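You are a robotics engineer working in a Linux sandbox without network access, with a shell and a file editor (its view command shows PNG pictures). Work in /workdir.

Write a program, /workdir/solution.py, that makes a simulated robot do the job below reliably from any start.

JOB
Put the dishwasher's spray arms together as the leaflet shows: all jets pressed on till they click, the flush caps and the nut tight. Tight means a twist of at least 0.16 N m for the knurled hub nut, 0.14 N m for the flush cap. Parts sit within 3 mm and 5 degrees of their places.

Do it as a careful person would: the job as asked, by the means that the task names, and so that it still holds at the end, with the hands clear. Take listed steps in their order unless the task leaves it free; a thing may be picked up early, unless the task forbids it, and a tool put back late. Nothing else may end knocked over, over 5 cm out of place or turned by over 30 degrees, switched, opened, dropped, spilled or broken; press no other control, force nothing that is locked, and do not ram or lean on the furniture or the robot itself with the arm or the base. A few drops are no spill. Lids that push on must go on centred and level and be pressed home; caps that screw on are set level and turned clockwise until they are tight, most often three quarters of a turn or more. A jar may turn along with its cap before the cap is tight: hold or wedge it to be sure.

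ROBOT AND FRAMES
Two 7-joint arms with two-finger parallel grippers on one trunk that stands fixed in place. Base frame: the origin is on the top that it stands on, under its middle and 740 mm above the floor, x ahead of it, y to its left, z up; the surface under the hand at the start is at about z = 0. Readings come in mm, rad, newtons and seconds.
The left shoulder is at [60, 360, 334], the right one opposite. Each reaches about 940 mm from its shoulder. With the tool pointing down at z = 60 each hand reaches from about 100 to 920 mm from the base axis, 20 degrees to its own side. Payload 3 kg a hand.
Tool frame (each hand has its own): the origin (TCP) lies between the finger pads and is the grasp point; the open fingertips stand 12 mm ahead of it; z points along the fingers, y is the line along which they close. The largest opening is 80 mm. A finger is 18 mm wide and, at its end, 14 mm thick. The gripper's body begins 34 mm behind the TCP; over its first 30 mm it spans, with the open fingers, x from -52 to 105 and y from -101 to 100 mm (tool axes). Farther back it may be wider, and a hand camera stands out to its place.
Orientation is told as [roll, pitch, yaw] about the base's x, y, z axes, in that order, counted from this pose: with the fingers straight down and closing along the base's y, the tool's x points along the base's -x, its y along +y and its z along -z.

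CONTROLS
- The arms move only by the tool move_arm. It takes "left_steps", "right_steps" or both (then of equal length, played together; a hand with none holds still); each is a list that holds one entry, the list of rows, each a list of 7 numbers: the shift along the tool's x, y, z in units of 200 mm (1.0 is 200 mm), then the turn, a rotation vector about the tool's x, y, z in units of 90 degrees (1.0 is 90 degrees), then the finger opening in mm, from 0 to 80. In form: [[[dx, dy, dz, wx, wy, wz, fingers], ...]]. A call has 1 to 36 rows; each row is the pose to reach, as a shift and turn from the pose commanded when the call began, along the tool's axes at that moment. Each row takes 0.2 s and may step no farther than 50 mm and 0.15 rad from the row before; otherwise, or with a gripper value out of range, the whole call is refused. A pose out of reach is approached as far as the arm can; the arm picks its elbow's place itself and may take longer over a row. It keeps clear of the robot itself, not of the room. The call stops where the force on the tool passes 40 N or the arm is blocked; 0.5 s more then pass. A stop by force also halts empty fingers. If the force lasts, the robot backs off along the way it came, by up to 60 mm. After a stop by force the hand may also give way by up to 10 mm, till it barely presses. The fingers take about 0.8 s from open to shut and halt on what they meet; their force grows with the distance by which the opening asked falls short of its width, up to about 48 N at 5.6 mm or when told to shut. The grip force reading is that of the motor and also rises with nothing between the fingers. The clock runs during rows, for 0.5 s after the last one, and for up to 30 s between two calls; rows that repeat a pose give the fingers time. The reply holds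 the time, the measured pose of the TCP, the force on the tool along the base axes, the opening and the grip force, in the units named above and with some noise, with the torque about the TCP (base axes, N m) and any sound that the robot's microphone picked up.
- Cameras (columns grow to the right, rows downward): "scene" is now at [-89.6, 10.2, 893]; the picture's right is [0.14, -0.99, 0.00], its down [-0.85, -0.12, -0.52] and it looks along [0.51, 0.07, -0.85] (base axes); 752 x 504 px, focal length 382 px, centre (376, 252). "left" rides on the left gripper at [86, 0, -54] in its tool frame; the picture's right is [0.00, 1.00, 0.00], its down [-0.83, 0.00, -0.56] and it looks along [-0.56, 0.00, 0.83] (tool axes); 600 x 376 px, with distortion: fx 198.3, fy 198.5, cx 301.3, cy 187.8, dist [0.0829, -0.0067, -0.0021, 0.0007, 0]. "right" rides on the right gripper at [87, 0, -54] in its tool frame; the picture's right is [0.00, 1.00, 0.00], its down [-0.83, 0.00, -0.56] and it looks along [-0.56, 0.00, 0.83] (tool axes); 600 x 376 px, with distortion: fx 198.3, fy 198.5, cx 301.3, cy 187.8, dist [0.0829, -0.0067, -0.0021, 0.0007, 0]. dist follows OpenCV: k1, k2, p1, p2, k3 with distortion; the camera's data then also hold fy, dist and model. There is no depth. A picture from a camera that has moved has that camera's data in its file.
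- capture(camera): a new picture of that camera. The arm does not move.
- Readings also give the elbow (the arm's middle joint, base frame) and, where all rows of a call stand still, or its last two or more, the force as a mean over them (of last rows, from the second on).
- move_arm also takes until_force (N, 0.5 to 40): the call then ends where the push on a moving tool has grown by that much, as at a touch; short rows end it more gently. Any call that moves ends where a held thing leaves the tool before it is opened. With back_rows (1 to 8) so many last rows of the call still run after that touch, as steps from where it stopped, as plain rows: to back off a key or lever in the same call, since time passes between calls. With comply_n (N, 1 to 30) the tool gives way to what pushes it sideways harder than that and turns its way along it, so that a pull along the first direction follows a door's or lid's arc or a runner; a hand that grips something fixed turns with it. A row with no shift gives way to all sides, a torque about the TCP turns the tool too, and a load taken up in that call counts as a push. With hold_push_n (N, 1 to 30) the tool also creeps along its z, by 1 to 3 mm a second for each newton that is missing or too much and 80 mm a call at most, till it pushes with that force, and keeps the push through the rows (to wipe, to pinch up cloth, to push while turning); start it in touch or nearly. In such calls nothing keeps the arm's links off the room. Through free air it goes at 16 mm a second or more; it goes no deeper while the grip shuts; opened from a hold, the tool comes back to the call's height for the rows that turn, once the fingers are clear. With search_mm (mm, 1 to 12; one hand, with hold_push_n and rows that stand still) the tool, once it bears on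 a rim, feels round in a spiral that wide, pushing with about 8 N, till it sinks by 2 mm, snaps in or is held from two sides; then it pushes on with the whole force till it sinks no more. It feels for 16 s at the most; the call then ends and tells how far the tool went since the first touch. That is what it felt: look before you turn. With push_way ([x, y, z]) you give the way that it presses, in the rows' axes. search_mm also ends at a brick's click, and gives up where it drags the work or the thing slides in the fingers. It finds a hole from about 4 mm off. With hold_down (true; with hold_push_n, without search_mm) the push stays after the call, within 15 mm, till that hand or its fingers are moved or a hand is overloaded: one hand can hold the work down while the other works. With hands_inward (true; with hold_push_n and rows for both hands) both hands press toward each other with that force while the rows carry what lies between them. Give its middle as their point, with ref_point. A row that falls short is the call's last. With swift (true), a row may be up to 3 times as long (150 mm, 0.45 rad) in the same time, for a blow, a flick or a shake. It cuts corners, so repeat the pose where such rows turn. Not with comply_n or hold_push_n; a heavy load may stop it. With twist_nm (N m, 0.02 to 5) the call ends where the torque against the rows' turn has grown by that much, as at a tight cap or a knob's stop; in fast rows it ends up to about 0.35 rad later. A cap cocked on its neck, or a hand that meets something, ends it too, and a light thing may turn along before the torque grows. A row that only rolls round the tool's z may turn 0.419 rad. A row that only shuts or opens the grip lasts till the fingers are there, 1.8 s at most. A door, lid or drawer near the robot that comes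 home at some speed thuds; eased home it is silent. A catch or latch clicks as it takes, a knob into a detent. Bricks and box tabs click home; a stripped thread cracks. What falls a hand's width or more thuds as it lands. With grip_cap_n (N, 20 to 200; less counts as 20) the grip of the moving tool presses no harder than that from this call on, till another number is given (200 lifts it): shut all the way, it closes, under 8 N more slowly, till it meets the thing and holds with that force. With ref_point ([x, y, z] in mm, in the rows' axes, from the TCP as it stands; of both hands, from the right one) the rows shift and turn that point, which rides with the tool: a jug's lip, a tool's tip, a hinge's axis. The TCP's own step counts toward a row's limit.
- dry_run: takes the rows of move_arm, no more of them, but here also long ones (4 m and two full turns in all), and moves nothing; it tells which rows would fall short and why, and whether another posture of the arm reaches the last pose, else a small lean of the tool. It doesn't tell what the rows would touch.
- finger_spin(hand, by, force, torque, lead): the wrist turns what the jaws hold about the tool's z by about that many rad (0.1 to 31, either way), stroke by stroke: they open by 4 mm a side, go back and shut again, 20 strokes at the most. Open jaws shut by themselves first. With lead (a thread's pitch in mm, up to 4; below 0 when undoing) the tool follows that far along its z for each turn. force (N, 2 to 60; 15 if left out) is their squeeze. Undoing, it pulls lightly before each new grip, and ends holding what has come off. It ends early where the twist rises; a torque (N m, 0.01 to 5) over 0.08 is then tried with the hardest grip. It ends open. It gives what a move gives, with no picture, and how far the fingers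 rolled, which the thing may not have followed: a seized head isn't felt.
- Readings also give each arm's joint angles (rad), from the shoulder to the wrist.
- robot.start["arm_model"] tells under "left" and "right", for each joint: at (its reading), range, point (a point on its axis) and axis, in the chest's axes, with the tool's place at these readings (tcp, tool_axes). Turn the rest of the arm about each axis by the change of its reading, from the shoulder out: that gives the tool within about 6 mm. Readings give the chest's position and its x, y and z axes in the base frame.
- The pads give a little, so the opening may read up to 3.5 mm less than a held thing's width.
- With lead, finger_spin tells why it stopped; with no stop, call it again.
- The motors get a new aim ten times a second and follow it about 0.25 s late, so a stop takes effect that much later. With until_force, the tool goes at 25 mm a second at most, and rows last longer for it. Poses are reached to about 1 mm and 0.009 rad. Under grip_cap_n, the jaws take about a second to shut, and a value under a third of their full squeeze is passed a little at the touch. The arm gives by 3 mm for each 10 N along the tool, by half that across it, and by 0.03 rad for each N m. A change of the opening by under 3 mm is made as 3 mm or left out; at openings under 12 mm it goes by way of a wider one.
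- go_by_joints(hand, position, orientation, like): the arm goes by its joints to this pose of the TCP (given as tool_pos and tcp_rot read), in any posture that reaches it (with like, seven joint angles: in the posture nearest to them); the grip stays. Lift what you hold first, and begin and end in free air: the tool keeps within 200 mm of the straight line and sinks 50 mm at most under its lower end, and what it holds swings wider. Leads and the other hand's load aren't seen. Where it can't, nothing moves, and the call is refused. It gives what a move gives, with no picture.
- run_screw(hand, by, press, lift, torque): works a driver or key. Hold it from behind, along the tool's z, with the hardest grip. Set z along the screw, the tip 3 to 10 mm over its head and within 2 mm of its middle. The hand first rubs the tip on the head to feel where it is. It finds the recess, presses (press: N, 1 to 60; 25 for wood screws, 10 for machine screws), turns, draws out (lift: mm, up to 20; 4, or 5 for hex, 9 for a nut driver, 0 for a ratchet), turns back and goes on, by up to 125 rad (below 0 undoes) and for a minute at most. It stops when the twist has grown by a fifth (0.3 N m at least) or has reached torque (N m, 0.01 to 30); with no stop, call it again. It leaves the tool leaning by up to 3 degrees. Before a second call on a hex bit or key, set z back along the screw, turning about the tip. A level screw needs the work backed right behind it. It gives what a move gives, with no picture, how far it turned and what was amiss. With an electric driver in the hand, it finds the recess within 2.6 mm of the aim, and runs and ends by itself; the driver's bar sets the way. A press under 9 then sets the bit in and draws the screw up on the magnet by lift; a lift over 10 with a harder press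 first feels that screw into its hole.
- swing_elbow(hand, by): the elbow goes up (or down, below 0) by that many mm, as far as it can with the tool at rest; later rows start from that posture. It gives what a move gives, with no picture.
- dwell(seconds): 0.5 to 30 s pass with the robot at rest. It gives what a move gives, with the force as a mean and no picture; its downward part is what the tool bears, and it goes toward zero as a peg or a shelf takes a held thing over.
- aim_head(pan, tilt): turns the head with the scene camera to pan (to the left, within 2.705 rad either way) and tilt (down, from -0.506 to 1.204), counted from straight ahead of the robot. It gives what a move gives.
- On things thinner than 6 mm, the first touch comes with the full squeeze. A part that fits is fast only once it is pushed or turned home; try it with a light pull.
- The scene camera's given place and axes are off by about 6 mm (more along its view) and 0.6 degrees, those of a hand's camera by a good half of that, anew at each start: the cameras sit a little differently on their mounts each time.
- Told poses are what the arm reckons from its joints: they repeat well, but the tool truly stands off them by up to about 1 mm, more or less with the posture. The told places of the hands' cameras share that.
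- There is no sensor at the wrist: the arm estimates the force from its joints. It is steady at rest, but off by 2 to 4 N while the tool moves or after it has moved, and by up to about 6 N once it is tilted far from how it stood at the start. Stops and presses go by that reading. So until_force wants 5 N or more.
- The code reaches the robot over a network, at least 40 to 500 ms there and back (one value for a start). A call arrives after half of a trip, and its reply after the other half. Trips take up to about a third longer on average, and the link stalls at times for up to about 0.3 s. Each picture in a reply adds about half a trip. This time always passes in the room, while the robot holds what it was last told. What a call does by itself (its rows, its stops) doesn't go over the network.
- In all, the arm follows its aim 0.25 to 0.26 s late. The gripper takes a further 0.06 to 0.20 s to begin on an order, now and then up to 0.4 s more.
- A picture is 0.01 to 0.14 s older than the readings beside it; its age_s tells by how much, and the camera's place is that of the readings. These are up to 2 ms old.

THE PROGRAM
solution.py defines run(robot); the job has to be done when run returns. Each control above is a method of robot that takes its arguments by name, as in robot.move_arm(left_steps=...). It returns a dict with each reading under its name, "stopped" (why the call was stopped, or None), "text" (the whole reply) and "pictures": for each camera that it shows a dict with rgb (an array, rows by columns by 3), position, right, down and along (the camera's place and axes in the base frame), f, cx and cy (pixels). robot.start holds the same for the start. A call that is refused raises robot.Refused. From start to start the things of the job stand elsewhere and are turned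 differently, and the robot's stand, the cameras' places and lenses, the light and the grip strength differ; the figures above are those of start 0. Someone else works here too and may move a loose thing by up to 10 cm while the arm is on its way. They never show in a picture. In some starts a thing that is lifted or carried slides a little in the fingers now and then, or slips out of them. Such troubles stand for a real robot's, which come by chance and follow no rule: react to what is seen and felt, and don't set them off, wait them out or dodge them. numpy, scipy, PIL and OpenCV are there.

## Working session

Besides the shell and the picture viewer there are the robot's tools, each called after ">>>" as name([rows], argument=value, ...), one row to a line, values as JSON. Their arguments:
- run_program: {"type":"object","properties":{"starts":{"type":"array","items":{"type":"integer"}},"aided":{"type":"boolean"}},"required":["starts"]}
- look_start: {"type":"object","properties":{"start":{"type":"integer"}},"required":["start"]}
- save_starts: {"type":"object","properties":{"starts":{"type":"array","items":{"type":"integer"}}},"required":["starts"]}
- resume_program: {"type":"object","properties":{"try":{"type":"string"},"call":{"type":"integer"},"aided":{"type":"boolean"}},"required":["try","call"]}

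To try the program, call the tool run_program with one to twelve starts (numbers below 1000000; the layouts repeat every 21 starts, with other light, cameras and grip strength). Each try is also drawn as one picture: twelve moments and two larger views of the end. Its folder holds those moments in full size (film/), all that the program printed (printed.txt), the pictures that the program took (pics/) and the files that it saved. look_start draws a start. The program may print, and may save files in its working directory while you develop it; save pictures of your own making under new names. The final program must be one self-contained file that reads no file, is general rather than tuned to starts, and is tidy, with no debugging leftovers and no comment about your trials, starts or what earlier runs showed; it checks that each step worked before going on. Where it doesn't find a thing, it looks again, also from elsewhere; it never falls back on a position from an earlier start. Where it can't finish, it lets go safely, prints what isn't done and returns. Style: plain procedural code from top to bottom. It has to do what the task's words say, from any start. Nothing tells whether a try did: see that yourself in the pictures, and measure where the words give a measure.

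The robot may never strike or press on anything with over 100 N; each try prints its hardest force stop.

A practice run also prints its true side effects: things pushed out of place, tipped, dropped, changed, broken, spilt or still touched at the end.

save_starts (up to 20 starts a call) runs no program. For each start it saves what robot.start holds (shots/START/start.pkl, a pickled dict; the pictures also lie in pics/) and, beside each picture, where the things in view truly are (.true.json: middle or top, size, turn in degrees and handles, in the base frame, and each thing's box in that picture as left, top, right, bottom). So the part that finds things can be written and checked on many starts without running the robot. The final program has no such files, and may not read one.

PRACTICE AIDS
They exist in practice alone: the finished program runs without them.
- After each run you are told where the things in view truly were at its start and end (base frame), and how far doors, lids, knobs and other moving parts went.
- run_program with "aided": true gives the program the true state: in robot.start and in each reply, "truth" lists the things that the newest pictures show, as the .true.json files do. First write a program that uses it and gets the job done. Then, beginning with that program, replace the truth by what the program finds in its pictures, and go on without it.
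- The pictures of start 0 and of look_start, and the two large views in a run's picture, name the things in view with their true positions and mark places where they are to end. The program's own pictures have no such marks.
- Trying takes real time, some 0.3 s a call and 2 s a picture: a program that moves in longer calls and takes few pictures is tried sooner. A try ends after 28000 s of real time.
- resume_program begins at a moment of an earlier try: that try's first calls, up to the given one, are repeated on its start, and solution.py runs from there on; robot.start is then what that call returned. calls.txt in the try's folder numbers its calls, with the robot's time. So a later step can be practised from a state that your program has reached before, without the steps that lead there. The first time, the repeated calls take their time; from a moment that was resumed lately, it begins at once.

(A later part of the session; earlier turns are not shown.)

```bash
cd /workdir && cat src/15_parts.py src/17_fallen.py
```

```text
# ---------------------------------------------------------------- finding parts

def tinted(rgb, kind):
    """An image in which parts of that kind stand out bright."""
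    return np.log(rgb + 8) @ np.array(PARTS[kind]["tint"], np.float32)


def size_of(kind):
    """A part's radius and height."""
    return np.max(PARTS[kind]["rings"], axis=0)


def extent(kind, lengthwise):
    """How far a part reaches from its middle in a direction that has that share along its axis."""
    height = size_of(kind)[1]
    return np.max([(h - height / 2) * lengthwise + r * np.sqrt(1.0001 - lengthwise ** 2) for r, h in PARTS[kind]["rings"]], 0)


def colours(pic, points):
    """The smoothed colours at those of the points that are seen."""
    smooth = cv2.blur(pic["rgb"], (3, 3))
    found = np.array([sample(pic, smooth[..., k], points) for k in range(3)]).T
    return found[~np.isnan(found[:, 0])]


def greyish(colour):
    return np.ptp(np.log(np.median(colour, 0) + 8)) < 0.35


def jet_kind(pic, nozzle):
    """Which jet has its nozzle there, by the colour of its cone's near side; None if it is no jet."""
    facing = np.arctan2(*(pic["at"] - nozzle)[1::-1])
    cone = colours(pic, nozzle - 4 * UP + 6.5 * np.array([unit(facing + turn) for turn in np.linspace(-1.2, 1.2, 12)]))
    if len(cone) < 6:
        return None
    for kind in ("blue jet", "red jet"):
        if np.median(tinted(cone, kind)) > 0.4:
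            return kind
    even = np.percentile(cone.mean(1), 10) > 0.5 * cone.mean(1).max()
    return "white jet" if even and greyish(cone) and np.median(cone) > 0.55 * np.median(pic["rgb"][:200]) else None


def fit_ring(pic, kind, foot, reach=4.0):
    return outline(pic, foot, PARTS[kind]["rings"], tinted(pic["rgb"], kind), reach)


def is_ring(pic, kind, foot, share, swell):
    """Whether a fitted outline has that kind's size and colour. A cap must also be told from the seal."""
    radius, height = size_of(kind)
    top = foot + height * UP
    zones = [colours(pic, top + points) for points in (circle(11, 24), circle(radius + 4, 24), circle(5, 24))]
    if share < 0.5 or not -2.5 < swell < 1.5 or min(map(len, zones)) < 10:
        return False
    face, around, middle = (tinted(zone, kind) for zone in zones)
    contrast = np.median(face) - np.median(around)
    if kind == "flush cap":
        pierced = np.median(face) - np.percentile(middle, 8) > 0.15 * contrast
        if pierced or fit_ring(pic, "hub seal", top - 4 * UP)[1] > share:
            return False
    return contrast > 0.15 and greyish(zones[0]) != (kind == "hub nut")


def sight(pic, kind, centre, half, headings=(0.0, np.pi / 2), known=False):
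    """The upright parts of a kind within half of the centre, taken to stand at its height, as (x, y, z, heading).

    A part that is known to be there is not told from other kinds again.
    """
    radius, height = size_of(kind)
    if kind == "rinse arm":
        marks = [(s, centre[2] + RINSE_HEIGHT, BORE) for s in RINSE_NIPPLES] + [(0, centre[2] + height, 8.0)]
        rows = [match_row(pic, marks, np.r_[centre[:2], heading], np.max(half), 0.04) for heading in headings]
        return [np.insert(row[0], 2, centre[2]) for row in rows if row]
    if "jet" in kind:
        nozzles = find_bores(pic, centre, centre[2] + height, half, NOZZLE)
        return [np.r_[nozzle - height * UP, 0.0] for nozzle in nozzles if known or jet_kind(pic, nozzle) == kind]
    rgb, seen, places = top_view(pic, centre, centre[2] + height, np.add(half, radius + 8), 1.5)
    image = tinted(rgb, kind)
    face = [ring_mean(image, 1.5, PARTS[kind]["holes"][1] + 1.5, radius - 3, k) for k in range(8)]
    around = [ring_mean(image, 1.5, radius + 2, radius + 6, k) for k in range(8)]
    score = (np.min(face, 0) - np.median(around, 0)) * seen
    fits = [max((fit_ring(pic, kind, top - height * UP + nudge) for nudge in np.r_[[LEVEL], circle(5, 4)]), key=lambda fit: fit[1])
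            for top, _ in peaks(score, places, 0.08, radius / 1.5, 6)]
    return [np.r_[fit[0], 0.0] for fit in fits if (fit[1] > 0.5 if known else is_ring(pic, kind, *fit))]


def triangulate(kind, sightings):
    """The foot of a part seen as (picture, spot) from several places, and by how much the lines of sight miss it."""
    height = size_of(kind)[1]
    terms, sides = [], []
    for pic, spot in sightings:
        ray = spot[:3] + height * UP - pic["at"]
        slope, weight = ray[:2] / ray[2], 150 / np.linalg.norm(ray)
        terms.append(weight * np.c_[np.eye(2), -slope])
        sides.append(weight * (spot[:2] - slope * spot[2]))
    terms, sides = np.concatenate(terms), np.concatenate(sides)
    foot = np.linalg.lstsq(terms, sides, rcond=None)[0]
    return foot, np.abs(terms @ foot - sides).max()


# ---------------------------------------------------------------- finding parts that lie any way up

def lumpiness(pic, kind, centre, z, half):
    """How much each place on the plane at z looks like a lone lump of that kind's size and tint; NaN where it is not seen well."""
    radius, step = np.hypot(*size_of(kind) * [1, 0.3]), 1.5
    rgb, seen, places = top_view(pic, centre, z, half, step)
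    image = cv2.GaussianBlur(tinted(rgb, kind), (0, 0), 0.6)
    slope = np.gradient(image, axis=0) + 1j * np.gradient(image, axis=1)
    bend = (slope / (np.abs(slope) + 0.06)) ** 2
    curved = []
    for inner, outer in ((radius - 9, radius + 1), (radius + 5, radius + 12)):
        edges, real, imag = (ring_mean(layer, step, inner, outer) for layer in (np.abs(bend), bend.real, bend.imag))
        curved.append(np.sqrt(np.maximum(edges - np.hypot(real, imag), 0)))
    face, around = ([ring_mean(image, step, radius + inner, radius + outer, k) for k in range(8)] for inner, outer in ((-6, -2), (2, 7)))
    score = curved[0] - 0.7 * curved[1] + 0.6 * np.tanh(np.sort(face, 0)[2] - np.median(around, 0))
    return np.where(seen & (np.linalg.norm(places - pic["at"], axis=-1) < 1.8 * (pic["at"][2] - z)), score, np.nan), places


def lumps(pics, kind, centre, half, heights):
    """The places at those heights where the pictures agree on such a lump, with their scores, best first."""
    found = []
    for z in heights:
        scores, places = zip(*(lumpiness(pic, kind, centre, z, half) for pic in pics))
        score = np.nansum(scores, 0) / (np.isfinite(scores).sum(0) + 0.3)
        found += peaks(score.astype(np.float32), places[0], 0.1, 8)
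    found.sort(key=lambda lump: -lump[1])
    return [(place, score) for k, (place, score) in enumerate(found) if all(apart(place, better) > 12 for better, _ in found[:k])]


def edges_along(pic, tint, kind, middles, axes):
    """For each pose, how much of its outline has an edge just inside it, right on it, and just outside it."""
    rays, flat = spokes(middles - pic["at"], 32), circle(1, 32)
    reach = np.min(extent(kind, np.sum(rays * axes[:, None], -1))[:, None] / np.maximum(flat @ flat.T, 0.01), -1)
    profile = [sample(pic, tint, middles[:, None] + rays * (reach + beyond)[..., None]) for beyond in (-2.1, -0.7, 0.7, 2.1)]
    return np.tanh(np.abs(np.nan_to_num(np.diff(profile, axis=0))) / 0.15).mean(-1)


def likeness(pic, tint, light, kind, middles, axes):
    """How well each pose explains a picture: by sharp edges along the outline, and a dark hole in a plain face at the near end."""
    radius, height = size_of(kind)
    ahead = normalised(middles - pic["at"])
    score = [-0.35, 1, -0.35] @ edges_along(pic, tint, kind, middles, axes)
    for end, hole in zip((-1, 1), PARTS[kind]["holes"]):
        radii = np.arange(abs(hole - 1.3), radius - 2.5 if end > 0 and "jet" not in kind else hole + 2, 2.6)
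        profile = sample(pic, light, (middles + end * height / 2 * axes)[:, None] + radii[:, None, None, None] * spokes(axes, 12))
        steps = np.tanh(np.nan_to_num(np.diff(profile, axis=0)) / 0.3)
        face = min(hole, 6) / 10 * (steps[0].mean(-1) - 0.4) + 0.4 * np.sum(0.15 - np.abs(steps[1:]).mean(-1), 0)
        score += np.clip(-2 * end * np.sum(ahead * axes, 1), 0, 1) * face
    return score


def floor_under(places):
    """The height of the table under each place, or that of the wash arm's bar."""
    s, t = (abs((places - state["arm"]) @ unit(state["arm"][2] + turn)) for turn in (0, np.pi / 2))
    return BAR_TOP * ((s < 228) & (t < 14))


def fit_pose(pics, kind, guess):
    """The middle of a part near the guess and its axis from foot to top, or None if the pictures show no such part."""
    def poses(p):
        return p[:3].T, np.stack([np.sin(p[4]) * np.cos(p[3]), np.sin(p[4]) * np.sin(p[3]), np.cos(p[4])], -1)

    def cost(p):
        middles, axes = poses(p)
        sunk = floor_under(middles) - (middles[:, 2] - extent(kind, -axes[:, 2]))
        return 0.1 * np.maximum(sunk - 1.5, 0) - np.mean([likeness(*view, kind, middles, axes) for view in views], 0)

    sign = -1 if kind == "hub seal" else 1
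    views = [(pic, *(cv2.GaussianBlur(image, (0, 0), 0.7) for image in (tinted(pic["rgb"], kind), sign * np.log(pic["rgb"].max(2) + 8))))
             for pic in pics]
    bounds = [*zip(guess - [6, 6, 11], guess + [6, 6, 10]), (-np.pi, np.pi), (0, np.pi)]
    fit = differential_evolution(cost, bounds, strategy="rand1bin", maxiter=100, popsize=40, tol=0.003, mutation=(0.3, 0.8),
                                 recombination=0.9, seed=0, polish=False, updating="deferred", vectorized=True)
    middle, axis = poses(fit.x)
    outlined = np.mean([edges_along(pic, tint, kind, middle[None], axis[None])[1] for pic, tint, _ in views])
    body = np.concatenate([colours(pic, middle + circle(0.6 * size_of(kind)[0], 12)) for pic in pics])
    if outlined < (0.49 if PARTS[kind]["tint"] == BRIGHT else 0.7) or fit.fun > -0.3 or len(body) < 12:
        return None
    if PARTS[kind]["tint"] == DARK and np.median(body) > 0.5 * np.median(pics[0]["rgb"][:200]):
        return None
    if abs(axis[2]) > 0.9:
        axis = np.sign(axis[2]) * UP
    hue = max(COLOURED, key=lambda name: np.median(tinted(body, name)))
    if (hue == kind and not greyish(body)) if kind in COLOURED else greyish(body):
        return middle, axis * (np.sign(axis[2]) if size_of(kind)[1] < 6 else 1)
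    return None


def spot_rinse_arm(pic, centre):
    """The middle of the rinse arm's row of nipples and the way it runs, at any tilt; None unless all four bores are seen."""
    spots = [spot for spot in dark_spots(pic, centre, 45, 200, BORE) if not is_fitted(spot, pic)][:20]
    rays = [spot - pic["at"] for spot in sorted(spots, key=lambda spot: spot[0])]
    least, pose = 0.4, None
    for four in itertools.combinations([np.cross(np.eye(3), normalised(ray)) for ray in rays], 4):
        terms = np.concatenate([np.kron([1, s / 100], across) for across, s in zip(four, RINSE_NIPPLES)])
        fit = np.linalg.svd(terms)[2][-1]
        fit *= np.copysign(100 / np.linalg.norm(fit[3:]), -fit[2])
        miss = np.abs(terms @ fit).max()
        if miss < least and 18 < pic["at"][2] + fit[2] < 80 and abs(fit[5]) < 45:
            least, pose = miss, (pic["at"] + fit[:3], fit[3:] / 100)
    return pose
```

```bash
cd /workdir && cat src/20_motion.py src/30_handling.py
```

```text
# ---------------------------------------------------------------- moving

def tool(hand):
    """The hand's measured place and its angles (yaw, pitch, roll)."""
    reply = state["reply"]
    return np.array(reply[hand + "_tool_pos"]), angles_of(Rotation.from_euler("xyz", reply[hand + "_tcp_rot"]))


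def opening(hand):
    return state["reply"][hand + "_gripper_width"]


def lean(hand, place, roll=0.0, least=0.0):
    """The least pitch that keeps the wrist so far from the shoulder that the elbow stays short of its stop."""
    for pitch in np.arange(least, 0.6, 0.02):
        back = -attitude(0, pitch, roll)[:, 2]
        wrist = place + WRIST * back - SHOULDER[hand]
        if np.hypot(wrist @ back, np.linalg.norm(np.cross(wrist, back)) - WRIST_LINK) > FOLDED:
            break
    return pitch


def upright(hand, place, yaw=0.0):
    """The angles in which the hand travels over a place."""
    load = state[hand]["load"]
    return np.array([yaw, max(lean(hand, place), load["pitch"] if load else 0.0), 0.0])


def send(robot, rows, **options):
    """Plays, for each hand named, rows of (shift, turn) in its tool's axes at the opening last asked for."""
    steps = {hand + "_steps": [[np.r_[np.divide(shift, 200), np.divide(turn, np.pi / 2), state[hand]["width"]].tolist()
                                for shift, turn in rows[hand]]] for hand in rows}
    state["reply"] = robot.move_arm(**steps, **options)
    for hand in rows:
        load = state[hand]["load"]
        if load and opening(hand) < 0.6 * load["width"]:
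            state[hand]["load"], state["last seen"][load["kind"]] = None, tool(hand)[0]
            state["astray"].add(load["kind"])
            raise Setback(f"the {load['kind']} slipped out of the fingers")
    return state["reply"]


def fingers(robot, hand, width, **options):
    state[hand]["width"] = width
    send(robot, {hand: [(LEVEL, LEVEL)]}, **options)


def sink(robot, depths):
    """Moves each hand named straight down by its depth, in one row."""
    return send(robot, {hand: [(attitude(*tool(hand)[1]).T @ (-depth * UP), LEVEL)] for hand, depth in depths.items()})


def twist(robot, hand, angle, lead=0.0, **options):
    """Turns the tool clockwise about its own axis while it follows a thread of that lead."""
    count = int(abs(angle) / 0.41) + 1
    turns = [angle * k / count * UP for k in range(1, count + 1)]
    return send(robot, {hand: [(turn * lead / (2 * np.pi), turn) for turn in turns]}, **options)


def glide(robot, hand, stops, stride, **options):
    """Moves in straight lines through poses (place, angles), in rows no longer than the stride."""
    poses = [tool(hand)]
    for place, angles in stops:
        start, turned = poses[-1]
        count = int(max(np.linalg.norm(place - start) / stride, np.abs(angles - turned).sum() / 0.14)) + 1
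        poses += [(start + (place - start) * k / count, turned + (angles - turned) * k / count) for k in range(1, count + 1)]
    for first in range(1, len(poses), 34):
        here, axes = tool(hand)[0], attitude(*tool(hand)[1])
        rows = [(axes.T @ (p - here), Rotation.from_matrix(axes.T @ attitude(*a)).as_rotvec()) for p, a in poses[first:first + 34]]
        if send(robot, {hand: rows}, **options)["stopped"]:
            break


def go(robot, hand, place, angles, by_way_of=()):
    glide(robot, hand, [*by_way_of, (place, angles)], 42.0)
    if not state["reply"]["stopped"] and 6 < np.linalg.norm(tool(hand)[0] - place) and tool(hand)[0][2] > TRAVEL - 20:
        glide(robot, hand, [(place, angles)], 20.0)
    if state["reply"]["stopped"] or np.linalg.norm(tool(hand)[0] - place) > 6:
        raise Setback(f"the {hand} hand did not get to {np.round(place)}: {state['reply']['stopped'] or 'out of reach'}")


def lift(robot, hand):
    """Rises to the travel height, and turns no more than it must till the fingers are clear."""
    place, (yaw, pitch, roll) = tool(hand)
    if place[2] < TRAVEL - 20:
        clear, top = at_height(place, max(place[2] + 15, 55)), at_height(place, TRAVEL)
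        go(robot, hand, top, upright(hand, top), [(clear, np.array([yaw, max(pitch, lean(hand, clear)), roll]))])


def untwist(robot, hand, most):
    """Brings an upper arm that is rolled by more than that back to the plain elbow-up posture, high over the table."""
    joints = state["reply"][hand + "_joint angles"]
    if abs(joints[2]) > most:
        place = at_height(tool(hand)[0], HIGH)
        go(robot, hand, place, upright(hand, place))
        plain = [wrap(joints[0] + joints[2]), joints[1] * np.cos(joints[2]), 0, joints[3], 0, 0.6, joints[6] + joints[4]]
        try:
            state["reply"] = robot.go_by_joints(hand=hand, position=place.tolist(), orientation=state["reply"][hand + "_tcp_rot"],
                                                like=list(map(float, plain)))
        except robot.Refused:
            state["reply"] = robot.swing_elbow(hand=hand, by=300)


def travel(robot, hand, place, yaw=0.0):
    """Goes to a place at or over the travel height, with the elbow up."""
    lift(robot, hand)
    angles = upright(hand, place, yaw)
    if np.linalg.norm(tool(hand)[0] - place) > 3 or np.abs(tool(hand)[1] - angles).max() > 0.03:
        untwist(robot, hand, 1.3)
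        if abs(state["reply"][hand + "_joint angles"][2]) > 0.8:
            state["reply"] = robot.swing_elbow(hand=hand, by=300)
        start, turned = tool(hand)
        shares = np.linspace(0, 1, int(apart(start, place) / 120) + 2)[1:-1]
        way = [(start + (place - start) * share, turned[0] + (yaw - turned[0]) * share) for share in shares]
        go(robot, hand, place, angles, [(point, upright(hand, point, turn)) for point, turn in way])


def park(robot, hand):
    travel(robot, hand, np.array([385, state["arm"][1] + 470 * SIDE[hand], HIGH]))
    untwist(robot, hand, 0.6)


def settle(robot, hand, place, angles):
    """Corrects what the joints' friction has left over of a move to this pose."""
    for _ in range(4):
        if apart(tool(hand)[0], place) < 0.35 and abs(tool(hand)[0][2] - place[2]) < 1.0:
            break
        go(robot, hand, place, angles)


def lower(robot, hand, place, angles, slack=1.5, stride=4.5):
    """Lowers the tool gently toward a pose and tells how far above it the tool came to rest.

    A touch more than slack above the pose is tried again more slowly, since the force reading can mislead.
    """
    while True:
        before = tool(hand)[0][2]
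        glide(robot, hand, [(place, angles)], stride, until_force=7)
        short = tool(hand)[0][2] - place[2]
        if short < slack or before - tool(hand)[0][2] < 1.0:
            return short
        stride = 2.0


def look(robot, hand):
    """A new picture of the hand's camera."""
    pic = remounted(camera(robot.capture(camera=hand)["pictures"][hand]), state[hand]["mount"])
    place, angles = tool(hand)
    pic["at"] -= state[hand]["rise"] * UP
    hide_gripper(pic, place, attitude(*angles), opening(hand))
    return pic


# ---------------------------------------------------------------- the wash arm

def wash_marks():
    """The dark bores that the wash arm shows by now, as (distance along it, height, radius)."""
    nipples = [(s, BAR_TOP + 17, NOZZLE) if ("blue jet", s) in state["on"] else (s, NIPPLE_TOP, BORE) for s in WASH_NIPPLES]
    return nipples + [(s, NECK_TOP, 7.9) for s in NECKS if ("flush cap", s) not in state["on"]]


def survey_table(robot):
    """Takes the wash arm's rough pose from the head camera, with the hands out of its view."""
    for hand in HANDS:
        if not state[hand]["holds arm"]:
            park(robot, hand)
    state["arm"] = spot_wash_arm(camera(robot.capture(camera="scene")["pictures"]["scene"]))


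def locate_arm(robot, hand, s, stretch=0.015):
    """Looks at the wash arm from over the place s along it. Returns the picture and the bores seen, by their place."""
    misses = 0
    for _ in range(7):
        over = along_arm(state["arm"], s * (misses != 1), TRAVEL + 50 * (misses == 1))
        travel(robot, hand, over)
        pic = look(robot, hand)
        found = match_row(pic, wash_marks(), state["arm"], 115, stretch)
        if found:
            state["arm"] = found[0]
            if misses != 1 and apart(along_arm(state["arm"], s), over) < 8:
                return pic, {mark[0]: bore for mark, bore in found[1]}
        misses = 0 if found else misses + 1
        if misses == 2:
            survey_table(robot)
    raise Setback("the wash arm is not to be seen")


def confirm_arm(robot, hand):
    """Makes sure by a picture from where the hand is that the wash arm has not been moved."""
    pic = look(robot, hand)
    marks = [(along_arm(state["arm"], s), z, radius) for s, z, radius in wash_marks()]
    marks += [(along_arm(state["arm"] - CROSSWISE, s), RINSE_TOP + 17, NOZZLE) for kind, s in state["on"] if kind == "white jet"]
    if not any(find_bores(pic, place, z, 3, radius) for place, z, radius in marks):
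        raise Setback("the wash arm is no longer where it was seen")


def calibrate(robot, hand):
    """Finds how the hand's camera sits on its mount, by looking at the wash arm's bores from several sides."""
    park(robot, OTHER[hand])
    state[hand].update(mount=np.zeros(6), rise=0.0, width=32)
    locate_arm(robot, hand, 110 * SIDE[hand], stretch=0.15)
    target, pics = along_arm(state["arm"], 110 * SIDE[hand], 26), []
    for angles in ((0, 0, 0), (-1.3, 0, 0), (0, 0, -0.43), (0, 0.52, 0), (0, 0, 0.43), (1.3, 0, 0), (0, -0.35, 0)):
        go(robot, hand, target - attitude(*angles) @ [-9, 0, 88], np.array(angles, float))
        pics.append(look(robot, hand))
    mount, arm = np.zeros(6), state["arm"]
    for stretch in (0.15, 0.03):
        matches = [(pic, match_row(pic, wash_marks(), arm, 30, stretch)) for pic in (remounted(pic, mount) for pic in pics)]
        views = [(pic, match[1]) for pic, match in matches if match]
        if len(views) < 6:
            raise Setback("too few views show the wash arm")
        change, arm, rise, misfit = solve_mount(views, arm)
        mount += change
    if misfit > 0.7:
        raise Setback("the views of the wash arm do not agree")
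    state[hand].update(mount=mount, rise=rise)
    state["arm"] = arm


def hold_arm(robot, hand):
    """Grips the wash arm by its end, so that it cannot turn, and eases that end off the table."""
    s = 208 * SIDE[hand]
    state[hand]["width"] = 56
    locate_arm(robot, hand, s)
    angles = np.array([state["arm"][2] - np.pi * (s > 0), 0, 0])
    go(robot, hand, along_arm(state["arm"], s, TRAVEL - 15), angles)
    for z in (52, TIP + 3):
        if lower(robot, hand, along_arm(state["arm"], s, z), angles) > 3:
            raise Setback("something is in the way beside the wash arm")
        settle(robot, hand, along_arm(state["arm"], s, z), angles)
    fingers(robot, hand, 0, grip_cap_n=200)
    state[hand]["holds arm"] = True
    if not 35 < opening(hand) < 43:
        raise Setback("the grip missed the wash arm")
    sink(robot, {hand: -0.8})


# ---------------------------------------------------------------- fetching and placing

def reaches(hand, place):
    return NEAREST < apart(place, SHOULDER[hand]) < FARTHEST


def site(kind, s):
    """The place over the table where a part belongs."""
    return along_arm(state["arm"] - CROSSWISE * (kind in ("white jet", "red jet")), s)


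def on_site(kind, place, within):
    return any(apart(place, site(kind, s)) < within for s in PARTS[kind]["sites"])


def lies_low(kind, foot):
    """Whether a foot is at the height of the table or of a tray."""
    return -4 < foot[2] < (7.5 if "jet" in kind else 15.5)


def viewpoints():
    return [(x, state["arm"][1] + y) for y in (-480, -340, -170, 0, 170, 340, 500) for x in (290, 400, 530)]


def hand_for(place, hand):
    """That hand, unless the place is out of its reach or far on the other side."""
    across = -SIDE[hand] * np.array([place[1] - state["arm"][1], place[1]])
    return hand if np.all(across < (200, 265)) and reaches(hand, place) else OTHER[hand]


def look_down(robot, hand, kind, place, yaw=0.0):
    """A picture from over a place, with the fingers opened for that kind of part."""
    park(robot, OTHER[hand])
    state[hand]["width"] = 2 * size_of(kind)[0] + 8
    travel(robot, hand, np.array(place, float), yaw)
    return look(robot, hand)


def search(robot, hand, kind):
    """Looks for an upright loose part, first where its kind was last seen and then all over the table.

    Returns the hand that found it, if possible the given one, and two sightings of it.
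    """
    last = state["last seen"][kind]
    for x, y in [(np.clip(last[0], 290, 530), last[1])] + sorted(viewpoints(), key=lambda at: apart(at, last) + 200 * (at[0] < 300)):
        finder = hand_for((x, y), hand)
        first = look_down(robot, finder, kind, (x, y, 130))
        spots = [spot for spot in sight(first, kind, np.array([x + 30, y, 4.0]), (140, 130))
                 if reaches(finder, spot) and not is_fitted(spot[:3] + size_of(kind)[1] * UP, first)]
        if not spots:
            continue
        second = look_down(robot, finder, kind, (x, y + np.copysign(60, state["arm"][1] - y), 130))
        for spot in sorted(spots, key=lambda spot: apart(spot, (x, y))):
            for again in sight(second, kind, spot[:3], 10, spot[3:]):
                foot, miss = triangulate(kind, [(first, spot), (second, again)])
                if miss < 1.5 and lies_low(kind, foot) and not on_site(kind, foot, 20):
                    state["last seen"][kind] = foot
                    return finder, [(first, spot), (second, again)]
    state["astray"].add(kind)
    raise Setback(f"no loose {kind} is to be seen")


def look_closer(robot, hand, kind, sightings, foot):
    """Adds a sighting of the part from where the hand is now; returns its foot, on the support nearest in height."""
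    pic = look(robot, hand)
    spots = [spot for spot in sight(pic, kind, foot, 8, sightings[-1][1][3:], known=True) if apart(spot, foot) < 8]
    if spots:
        sightings.append((pic, spots[0]))
        foot, miss = triangulate(kind, sightings)
    if not spots or miss > 2.0:
        raise Setback(f"the {kind} is no longer where it was seen")
    z, height = foot[2] - 0.7, size_of(kind)[1]
    z = next((support for support in SUPPORTS if abs(support - z) <= 2), z)
    steepest, spot = sightings[2]
    return to_height(steepest, spot[:3] + height * UP, z + height) - height * UP


def grasp(robot, hand, kind, foot, place, angles, leeway=2.0):
    """Lowers the open fingers beside the part toward that pose and shuts them. Tells whether they hold it and nothing else."""
    radius, height = size_of(kind)
    if lower(robot, hand, place, angles, stride=3.0) > 1.5:
        sink(robot, {hand: -0.7})
    if tool(hand)[0][2] - TIP > foot[2] + max(0.6 * height, 2.5):
        return False
    fingers(robot, hand, 0, grip_cap_n=20 if height < 6 else 200)
    if opening(hand) < 2:
        raise Setback(f"the fingers shut on no {kind}")
    if abs(opening(hand) - PARTS[kind]["width"]) > (7 if kind == "hub seal" else leeway):
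        fingers(robot, hand, 2 * radius + 8)
        return False
    gap = foot - tool(hand)[0]
    state[hand]["load"] = {"kind": kind, "width": opening(hand), "offset": np.array([gap @ unit(angles[0]), 0, gap[2]]),
                           "pitch": angles[1] * np.cos(angles[0]), "home": foot}
    return True


def pick(robot, hand, kind, sightings):
    """Grips the sighted part from above and lifts it. One that was missed at this place before is only carried clear."""
    foot, height = triangulate(kind, sightings)[0], size_of(kind)[1]
    travel(robot, hand, at_height(foot, 95))
    foot = look_closer(robot, hand, kind, sightings, foot)
    if apart(foot, state.pop("missed", LEVEL)) < 8 and kind != "rinse arm":
        carry_clear(robot, hand, kind, foot + height / 2 * UP, UP)
        return
    state["missed"], above = foot, foot + (height + TIP + 8) * UP
    angles = np.array([wrap(sightings[2][1][3], np.pi), lean(hand, above), 0])
    if lower(robot, hand, above, angles) > 2:
        raise Setback(f"something is in the way over the {kind}")
    settle(robot, hand, above, angles)
    if kind != "rinse arm":
        foot = look_closer(robot, hand, kind, sightings, foot)
    held = grasp(robot, hand, kind, foot, foot + (PARTS[kind]["tips"] + TIP) * UP, angles)
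    if not held and 2 < foot[2] < TRAY_RIM:
        held = grasp(robot, hand, kind, foot, at_height(foot, TRAY_RIM + 0.7 + TIP), angles)
    if not held:
        raise Setback(f"the grip missed the {kind}")
    del state["missed"]
    lift(robot, hand)


def let_go(robot, hand):
    """Opens the fingers a little and lifts the hand off."""
    state[hand].update({"load": None, "holds arm": False})
    if state[hand]["width"] < opening(hand) - 5:
        fingers(robot, hand, min(80, opening(hand) + 8))
    lift(robot, hand)


def set_down(robot, hand, foot, yaw=0.0):
    """Sets the held part down at that place."""
    load = state[hand]["load"]
    place, angles = foot - load["offset"], np.array([yaw, load["pitch"], 0])
    travel(robot, hand, at_height(place, TRAVEL), yaw)
    lower(robot, hand, place + 10 * UP, angles)
    lower(robot, hand, place - 1.5 * UP, angles, slack=5, stride=2.0)
    state["last seen"][load["kind"]] = foot
    let_go(robot, hand)


def free_spot(s=-140):
    """A place on the table in front of the wash arm that both hands reach."""
    return along_arm(state["arm"], s) - [130, 0, 0]


def fetch(robot, hand, kind):
    """Gets a part into that hand; one that lies out of its reach is passed on by way of the table."""
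    if kind in state["astray"]:
        (recover_rinse_arm if kind == "rinse arm" else recover)(robot, hand, kind)
        state["astray"].discard(kind)
    finder, sightings = search(robot, hand, kind)
    pick(robot, finder, kind, sightings)
    if state[OTHER[hand]]["load"]:
        set_down(robot, OTHER[hand], free_spot())
    if not state[hand]["load"]:
        fetch(robot, hand, kind)


def check_load(pic, hand):
    """Makes sure by the picture that the part has not slid in the fingers.

    They centre it sideways, so a sideways offset in the picture is the camera's: it goes into the mount and into the aim.
    """
    load, (place, angles) = state[hand]["load"], tool(hand)
    kind, height = load["kind"], size_of(load["kind"])[1]
    mark = [-72, 0, RINSE_HEIGHT] if kind == "rinse arm" else height * UP
    mark = place + attitude(*angles) @ attitude(0, load["pitch"]).T @ (load["offset"] + mark)
    if kind == "rinse arm" or "jet" in kind:
        seen = find_bores(pic, mark, mark[2], 10, BORE if kind == "rinse arm" else NOZZLE)
        if seen and apart(seen[0], mark + [0.7, 0, 0]) > 4.5:
            raise Setback(f"the {kind} has slid in the fingers")
    else:
        foot, share, _ = fit_ring(pic, kind, mark - height * UP)
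        seen = [foot] if share > 0.15 else []
    if seen and kind != "rinse arm" and apart(seen[0], mark) < 3.5:
        load["offset"][1] = 0.6 * (seen[0] - mark)[1]
        state[hand]["mount"][0] -= load["offset"][1]


def slip_on(robot, hand, seat, entry, play, yaw=0.0):
    """Lowers the held part over the pin whose top is at the height entry, till its foot is within play of the seat."""
    load = state[hand]["load"]
    place, angles = seat - load["offset"], np.array([yaw, load["pitch"], 0])
    above = place + (entry + 2.5 - seat[2]) * UP
    if lower(robot, hand, above, angles) < 2.5:
        settle(robot, hand, above, angles)
    confirm_arm(robot, hand)
    if lower(robot, hand, place, angles, slack=play, stride=2.0) > play:
        send(robot, {hand: [(LEVEL, LEVEL)] * 2}, hold_push_n=8, search_mm=3, push_way=(attitude(*angles).T @ -UP).tolist())
        if lower(robot, hand, at_height(tool(hand)[0], place[2]), angles, slack=play, stride=2.0) > play:
            state["astray"].add(load["kind"])
            raise Setback(f"the {load['kind']} does not go on")


def feel_top(robot, hand, top, width):
    """Touches a part from above with the fingertips that far apart; tells how much higher than top it is."""
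    state[hand]["width"] = width
    travel(robot, hand, at_height(top, TRAVEL))
    lower(robot, hand, top + (TIP + 6) * UP, LEVEL)
    return lower(robot, hand, top + (TIP - 4) * UP, LEVEL, slack=5, stride=1.5) - 4


def press(robot, hand, shares):
    """Presses down harder and harder till it snaps; each hand named travels its share. Tells whether it snapped."""
    depth, snapped = 0.0, False
    while not snapped and depth < 18 and state["reply"][hand + "_wrist_force"][2] < 34:
        step = 1.5 if depth else 4.0
        reply = sink(robot, {name: step * share for name, share in shares.items()})
        depth, snapped = depth + step, "snap" in str(reply.get("heard"))
        if reply["stopped"]:
            return snapped
    sink(robot, {name: -depth * share for name, share in shares.items()})
    return snapped
```

```bash
cd /workdir && cat src/35_recover.py src/40_steps.py
```

```text
# ---------------------------------------------------------------- parts that have fallen

def is_fitted(place, pic=None):
    """Whether a place belongs to a part already put on; given a picture, whether it lies behind one in that picture."""
    fitted = [at_height(site(kind, s), 29 if kind in ("blue jet", "flush cap") else 57) for kind, s in state["on"]]
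    if pic:
        return any(apart(place, to_height(pic, middle, place[2])) < 16 for middle in fitted)
    return any(apart(place, middle) < 8 and place[2] < middle[2] + 7 for middle in fitted)


def examine(robot, hand, kind, spot):
    """Looks at a spot from three sides. Returns the poses (middle, axis) of the loose parts of that kind near it."""
    pics = [look_down(robot, hand, kind, at_height(spot, 100), yaw) for yaw in (1.3, 0.0, -1.3)]
    guesses = [place for place, _ in lumps(pics, kind, spot, 42, range(4, 64, 4)) if not is_fitted(place)]
    poses = [fit_pose(pics, kind, guess) for guess in guesses[:3]]
    return [pose for pose in poses if pose and not is_fitted(pose[0])]


def stands(kind, middle, axis):
    """Whether a part is upright, and where it can be picked up as usual or where it belongs."""
    return axis[2] == 1 and (lies_low(kind, middle - size_of(kind)[1] / 2 * UP) or on_site(kind, middle, 5))


def heading_of(axis):
    return wrap(np.arctan2(axis[1], axis[0]), np.pi) if abs(axis[2]) < 1 else 0.0


def carry_clear(robot, hand, kind, middle, axis):
    """Grips a part from above, wherever the fingers find room, and lays it on the free spot with its axis along x."""
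    foot = middle - extent(kind, -axis[2]) * UP
    for aside, turn in itertools.product((0, -5, 5), (0, np.pi / 2, np.pi / 4, -np.pi / 4)):
        yaw = wrap(heading_of(axis) + turn, np.pi)
        place = foot + aside * unit(yaw) + (PARTS[kind]["tips"] + TIP) * UP
        above, angles = at_height(place, middle[2] + extent(kind, axis[2]) + TIP + 4), np.array([yaw, lean(hand, place), 0])
        state[hand]["width"] = 2 * extent(kind, axis @ unit(yaw + np.pi / 2)) + 8
        go(robot, hand, at_height(tool(hand)[0], 100), tool(hand)[1])
        go(robot, hand, at_height(place, 100), angles)
        if lower(robot, hand, above, angles) < 3:
            settle(robot, hand, above, angles)
            if grasp(robot, hand, kind, foot, place, angles, leeway=5.0):
                set_down(robot, hand, free_spot(), wrap(yaw - heading_of(axis), np.pi))
                return
    raise Setback(f"the fingers find no room beside the {kind}")


def turn_over(robot, hand, kind, middle, axis):
    """Grips a part with the hand tipped one way and sets it down with the hand tipped the other way, so that its top comes up."""
    yaw, tilt = heading_of(axis), np.arccos(axis[2])
    first, last = (-0.55, min(0.88, tilt - 0.55)) if axis[0] <= 0 else (0.88, max(-0.55, 0.88 - tilt))
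    start, end = (angles_of(Rotation.from_euler("yz", [pitch, yaw])) for pitch in (first, last))
    place = middle - 7 * attitude(*start)[:, 2]
    place[2] = max(place[2], TIP + 3.6)
    above = at_height(place, 45)
    state[hand]["width"] = 2 * size_of(kind)[0] + 8
    go(robot, hand, above, start, [(at_height(place, 100), start)])
    settle(robot, hand, above, start)
    if not grasp(robot, hand, kind, place - TIP * UP, place, start):
        raise Setback(f"the grip missed the fallen {kind}")
    grip = attitude(*start).T @ (middle - tool(hand)[0])
    place = at_height(middle, extent(kind, -np.cos(tilt - abs(last - first))) - 1) - attitude(*end) @ grip
    go(robot, hand, at_height(place, 40), end, [(above, start)])
    lower(robot, hand, at_height(place, max(place[2], TIP + 3)), end, slack=4, stride=2.0)
    let_go(robot, hand)


def stand_up(robot, hand, kind, middle, axis):
    """Stands a fallen part upright on the free spot, by as many new grips as that takes."""
    spot = free_spot()
    for _ in range(8):
        if apart(middle, spot) > 25 or abs(heading_of(axis)) > 0.4 or hand != "left" or axis[2] == 1:
            carry_clear(robot, hand, kind, middle, axis)
        else:
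            turn_over(robot, hand, kind, middle, axis)
        hand, state["last seen"][kind] = "left", spot
        poses = examine(robot, hand, kind, spot)
        if not poses:
            break
        middle, axis = min(poses, key=lambda pose: apart(pose[0], spot))
        if stands(kind, middle, axis):
            return
    raise Setback(f"the {kind} does not come to stand upright")


def recover(robot, hand, kind):
    """Looks all over the table till each loose part of that kind is accounted for, and stands up one that has fallen."""
    leads = []
    for x, y in viewpoints():
        pic = look_down(robot, hand_for((x, y), hand), kind, (x, y, 130))
        leads += [(score - apart(spot, state["last seen"][kind]) / 2500, spot)
                  for spot, score in lumps([pic], kind, (x + 20, y), 150, [12]) if not is_fitted(spot, pic)]
    missing = sum((kind, s) not in state["on"] for s in PARTS[kind]["sites"])
    visited, standing = [], []
    for _, spot in sorted(leads, key=lambda lead: -lead[0]):
        finder = hand_for(spot, hand)
        on_table = spot[0] < 640 and -500 < spot[1] - state["arm"][1] < 620
        if not on_table or not reaches(finder, spot) or any(apart(spot, other) < 25 for other in visited + standing):
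            continue
        visited.append(spot)
        poses = examine(robot, finder, kind, spot)
        standing += [middle for middle, axis in poses if stands(kind, middle, axis) and all(apart(middle, other) > 10 for other in standing)]
        fallen = [pose for pose in poses if not stands(kind, *pose)]
        if len(standing) >= missing or len(visited) > missing + 14:
            return
        if fallen:
            stand_up(robot, finder, kind, *fallen[0])
            return


def recover_rinse_arm(robot, hand, kind):
    """Takes a rinse arm that lies askew by its bar, and lays it on the free table beside the wash arm."""
    views = ((at_height(state["arm"], TRAVEL) + [0, y, 0], yaw) for y in range(40, -400, -60) for yaw in (1.3, -1.3))
    poses = (spot_rinse_arm(look_down(robot, hand, kind, over, yaw), over) for over, yaw in views)
    middle, way = next(filter(None, poses), (None, None))
    if middle is None or on_site(kind, middle, 3):
        return
    for s in np.copysign(1, way[2]) * np.array([60, 100, -60, -100]):
        tips = middle + s * way - 19 * UP
        angles = np.array([heading_of(way), lean(hand, tips + 50 * UP), 0])
        go(robot, hand, at_height(tips, 130), angles, [(at_height(tool(hand)[0], 130), tool(hand)[1])])
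        if grasp(robot, hand, kind, tips - 2 * UP, tips + TIP * UP, angles, leeway=26.0):
            turned = np.copysign(np.pi / 2, s)
            go(robot, hand, at_height(free_spot(-10), HIGH), np.array([turned, 0, 0]), [(at_height(tips, HIGH), angles)])
            set_down(robot, hand, free_spot(abs(s) - 70) + 4.5 * UP, turned)
            state["last seen"][kind] = free_spot(-70)
            return
    raise Setback("the fingers find no room beside the fallen rinse arm")


# ---------------------------------------------------------------- the steps of the leaflet

def see_jet(pic, kind, s, seat):
    """Notes and tells whether the picture shows a jet standing on the nipple at s."""
    state["on"].discard((kind, s))
    if any(abs(spot[0] - seat[0]) < 3 and abs(spot[1] - seat[1]) < 8 for spot in sight(pic, kind, seat + 0.5 * UP, 6)):
        state["on"].add((kind, s))
    return (kind, s) in state["on"]


def press_jet_home(robot, kind, s, seat, shares):
    """Presses a jet onto its nipple: in the grip if it is held, and else or thereafter with the shut fingertips."""
    top, snapped = seat + size_of(kind)[1] * UP, False
    if state["left"]["load"]:
        slip_on(robot, "left", seat + UP, seat[2] + 7.5, 2.0)
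        state["on"].add((kind, s))
        snapped = press(robot, "left", shares)
        let_go(robot, "left")
    if not snapped:
        if abs(feel_top(robot, "left", top, 0)) > 3.5:
            raise Setback("no jet is felt on the nipple")
        snapped = press(robot, "left", shares) or tool("left")[0][2] - TIP < top[2] + 0.4
        lift(robot, "left")
    if not snapped:
        raise Setback("the jet has not clicked")


def fit_blue_jet(robot, s):
    kind = "blue jet"
    pic, bores = locate_arm(robot, "left", s)
    if not see_jet(pic, kind, s, along_arm(state["arm"], s, BAR_TOP)):
        fetch(robot, "left", kind)
        pic, bores = locate_arm(robot, "left", s)
        check_load(pic, "left")
    seat = at_height(bores[s], BAR_TOP) if state["left"]["load"] and s in bores else along_arm(state["arm"], s, BAR_TOP)
    press_jet_home(robot, kind, s, seat, {"left": 1.0})
    pic, _ = locate_arm(robot, "left", s)
    if not see_jet(pic, kind, s, along_arm(state["arm"], s, BAR_TOP)):
        raise Setback("the jet is not seen on its nipple")


def put_on(robot, hand, kind, s, rest, entry):
    """Puts a part loosely on the neck or the hub at s, where its foot is to rest at that height."""
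    height = size_of(kind)[1]
    if (kind, s) not in state["on"] and apart(state["last seen"][kind], along_arm(state["arm"], s)) > 15:
        fetch(robot, hand, kind)
        pic, bores = locate_arm(robot, hand, s)
        check_load(pic, hand)
        seat = at_height(bores.get(s, along_arm(state["arm"], s)), rest + 1.0 * (height < 6))
        slip_on(robot, hand, seat, entry, 2.0, yaw=(state["arm"][2] - np.pi / 2) * (kind == "rinse arm"))
        let_go(robot, hand)
    state["on"].add((kind, s))
    locate_arm(robot, hand, s)
    excess = feel_top(robot, hand, along_arm(state["arm"], s, rest + height), 22)
    if excess < -2.5:
        state["on"].discard((kind, s))
        state["last seen"][kind] = along_arm(state["arm"], s) - [30, 0, 0]
    if abs(excess) > 1.8:
        raise Setback(f"its top is {excess:.1f} mm off the height it should have")
    lift(robot, hand)


def twist_tight(robot, hand, rest):
    """Turns on in small steps till the twist, over its reading at rest, shows the thread's end. Tells whether it did."""
    most = 0.0
    for _ in range(16):
        most = max(most, twist(robot, hand, 0.07)[hand + "_torque"][2] - rest)
        if most > 0.48:
            break
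    return most > 0.35


def tighten(robot, hand, kind, s, seat, lead, turns):
    """Screws a part down to its seat, stroke by stroke, while the other hand holds the wash arm."""
    part, height, stroke = PARTS[kind], size_of(kind)[1], 3.4
    park(robot, hand)
    hold_arm(robot, OTHER[hand])
    state[hand]["width"] = part["width"] + 11
    locate_arm(robot, hand, s)
    place, wound = along_arm(state["arm"], s, seat + 6 + TIP), np.array([2.9 if hand == "right" else 0.5, 0, 0])
    if lower(robot, hand, place, LEVEL) > 2:
        raise Setback("the fingers cannot get down beside it")
    settle(robot, hand, place, LEVEL)
    turned, resists, tight = 0.0, False, False
    while not tight:
        if turned > 2 * np.pi * (turns + 1.5):
            raise Setback("it turns without getting tight")
        twist(robot, hand, tool(hand)[1][0] - wound[0])
        settle(robot, hand, place, wound)
        rest = state["reply"][hand + "_torque"][2]
        fingers(robot, hand, 0, grip_cap_n=200)
        if abs(opening(hand) - part["width"]) > 2.5:
            raise Setback("the grip missed it")
        if resists:
            tight, resists = twist_tight(robot, hand, rest), False
        else:
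            resists = bool(twist(robot, hand, stroke, lead, twist_nm=0.4)["stopped"])
        turned += wound[0] - tool(hand)[1][0]
        fingers(robot, hand, part["width"] + 11)
    twist(robot, hand, tool(hand)[1][0])
    lift(robot, hand)
    let_go(robot, OTHER[hand])
    excess = feel_top(robot, hand, at_height(place, seat + height), 22)
    if excess > 1.5:
        raise Setback(f"it is stuck {excess:.1f} mm over its seat")
    lift(robot, hand)


def look_at_nipple(robot, kind, s):
    """Looks at the rinse arm's nipple at s from over it. Returns the picture and the rinse arm's pose."""
    locate_arm(robot, "left", 0)
    rinse = state["arm"] - CROSSWISE
    travel(robot, "left", along_arm(rinse, s, TRAVEL + 15))
    pic = look(robot, "left")
    capped = see_jet(pic, kind, s, along_arm(rinse, s, RINSE_TOP))
    nipple = along_arm(rinse, s, RINSE_TOP + (17 if capped else 7.5))
    bores = find_bores(pic, nipple, nipple[2], 8, NOZZLE if capped else BORE)
    if not bores:
        raise Setback("the nipple is not where it should be")
    rinse[2] += (bores[0] - nipple) @ unit(rinse[2] + np.pi / 2) / s
    return pic, rinse


def slanted(place, end):
    """The right hand's pose at that place when it leans out of the left one's way, at the rinse arm's near or far end."""
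    least = 0.2 if end > 0 else np.interp(place[1], (0, 100), (0, -0.2))
    return place, np.array([0, lean("right", place, SLANT, least), SLANT])


def fit_rinse_jet(robot, kind, s):
    """The rinse arm rocks on its hub, so the right hand backs its other end while the left one presses."""
    park(robot, "right")
    pic, rinse = look_at_nipple(robot, kind, s)
    if (kind, s) not in state["on"]:
        fetch(robot, "left", kind)
        park(robot, "right")
        pic, rinse = look_at_nipple(robot, kind, s)
        check_load(pic, "left")
    far = -124 * np.sign(s)
    touch = along_arm(rinse, far + 2 * np.sign(far), RINSE_TOP + (17 if ("red jet", far) in state["on"] else 7.5))
    angles = slanted(touch + 45 * UP, far)[1]
    backing = touch - attitude(*angles) @ [0, -FINGER, TIP]
    away, state["right"]["width"] = backing + [0, -250, 50], 0
    travel(robot, "right", away)
    try:
        go(robot, "right", backing + 25 * UP, angles, [slanted(backing + [0, -170, 50], far)])
        if lower(robot, "right", backing, angles) > 3:
            raise Setback("the right hand cannot get down on the rinse arm")
        press_jet_home(robot, kind, s, along_arm(rinse, s, RINSE_TOP), {"left": 1.0, "right": abs(s) / 126})
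    finally:
        way = [slanted(at_height(tool("right")[0], backing[2] + 35), far), slanted(away + [0, 80, 0], far)]
        go(robot, "right", away, upright("right", away), way)
    look_at_nipple(robot, kind, s)
    if (kind, s) not in state["on"]:
        raise Setback("the jet is not seen on its nipple")


# ---------------------------------------------------------------- the job

def withdraw(robot, hand):
    """Parks a hand; it keeps a part that it carries."""
    if not state[hand]["load"]:
        let_go(robot, hand)
    park(robot, hand)


def unload(robot, hand):
    load = state[hand]["load"]
    if load:
        set_down(robot, hand, free_spot(-185) if "jet" in load["kind"] else load["home"])
        park(robot, hand)


def tidy_up(robot):
    """Gets both hands clear and sets down what they carry. Each is tried twice, since one arm can block the other."""
    for action, hand in itertools.product((withdraw, withdraw, unload, unload), HANDS):
        try:
            action(robot, hand)
        except (Setback, robot.Refused) as trouble:
            print(f"while clearing the hands: {trouble}")


def attempt(robot, name, step, *details):
    """Does a step, starting it afresh after each setback. Tells whether it got done."""
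    for _ in range(10):
        try:
            step(robot, *details)
            state["astray"].clear()
            return True
        except (Setback, robot.Refused) as trouble:
            print(f"{name}: {trouble}")
            tidy_up(robot)
    return False


def plan():
    """The steps in the leaflet's order, as (name, function, its arguments)."""
    steps = [(f"calibrate the {hand} camera", calibrate, hand) for hand in ("right", "left")]
    steps += [(f"press on the blue jet at {s} mm", fit_blue_jet, s) for s in WASH_NIPPLES]
    for hand, s in zip(("right", "left"), NECKS):
        steps += [(f"put on the {hand} flush cap", put_on, hand, "flush cap", s, 24.0, NECK_TOP),
                  (f"tighten the {hand} flush cap", tighten, hand, "flush cap", s, BAR_TOP, 2.0, 2.0)]
    steps += [(f"put on the {kind}", put_on, "right", kind, 0, rest, entry) for kind, rest, entry in
              (("hub seal", 28.0, SPINDLE_TOP), ("rinse arm", 32.0, SPINDLE_TOP), ("washer", 48.0, SPINDLE_TOP), ("hub nut", 60.0, STUD_TOP))]
    steps += [("tighten the hub nut", tighten, "right", "hub nut", 0, 52.0, 1.25, 6.4)]
    steps += [(f"press on the {kind} at {s} mm", fit_rinse_jet, kind, s) for kind in ("white jet", "red jet") for s in PARTS[kind]["sites"]]
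    return steps


def begin(robot):
    arm = spot_wash_arm(camera(robot.start["pictures"]["scene"]))
    state.update({"reply": robot.start, "arm": arm, "on": set(), "astray": set(),
                  "last seen": {kind: (400, arm[1] + (340 if "jet" in kind else -340)) for kind in PARTS}})
    for hand in HANDS:
        state[hand] = {"width": 80, "mount": np.zeros(6), "rise": 0.0, "load": None, "holds arm": False}


def run(robot):
    begin(robot)
    steps = plan()
    while steps and attempt(robot, *steps[0]):
        steps.pop(0)
    tidy_up(robot)
    print("Not done: " + "; ".join(step[0] for step in steps) if steps else "The spray arms are assembled.")
```

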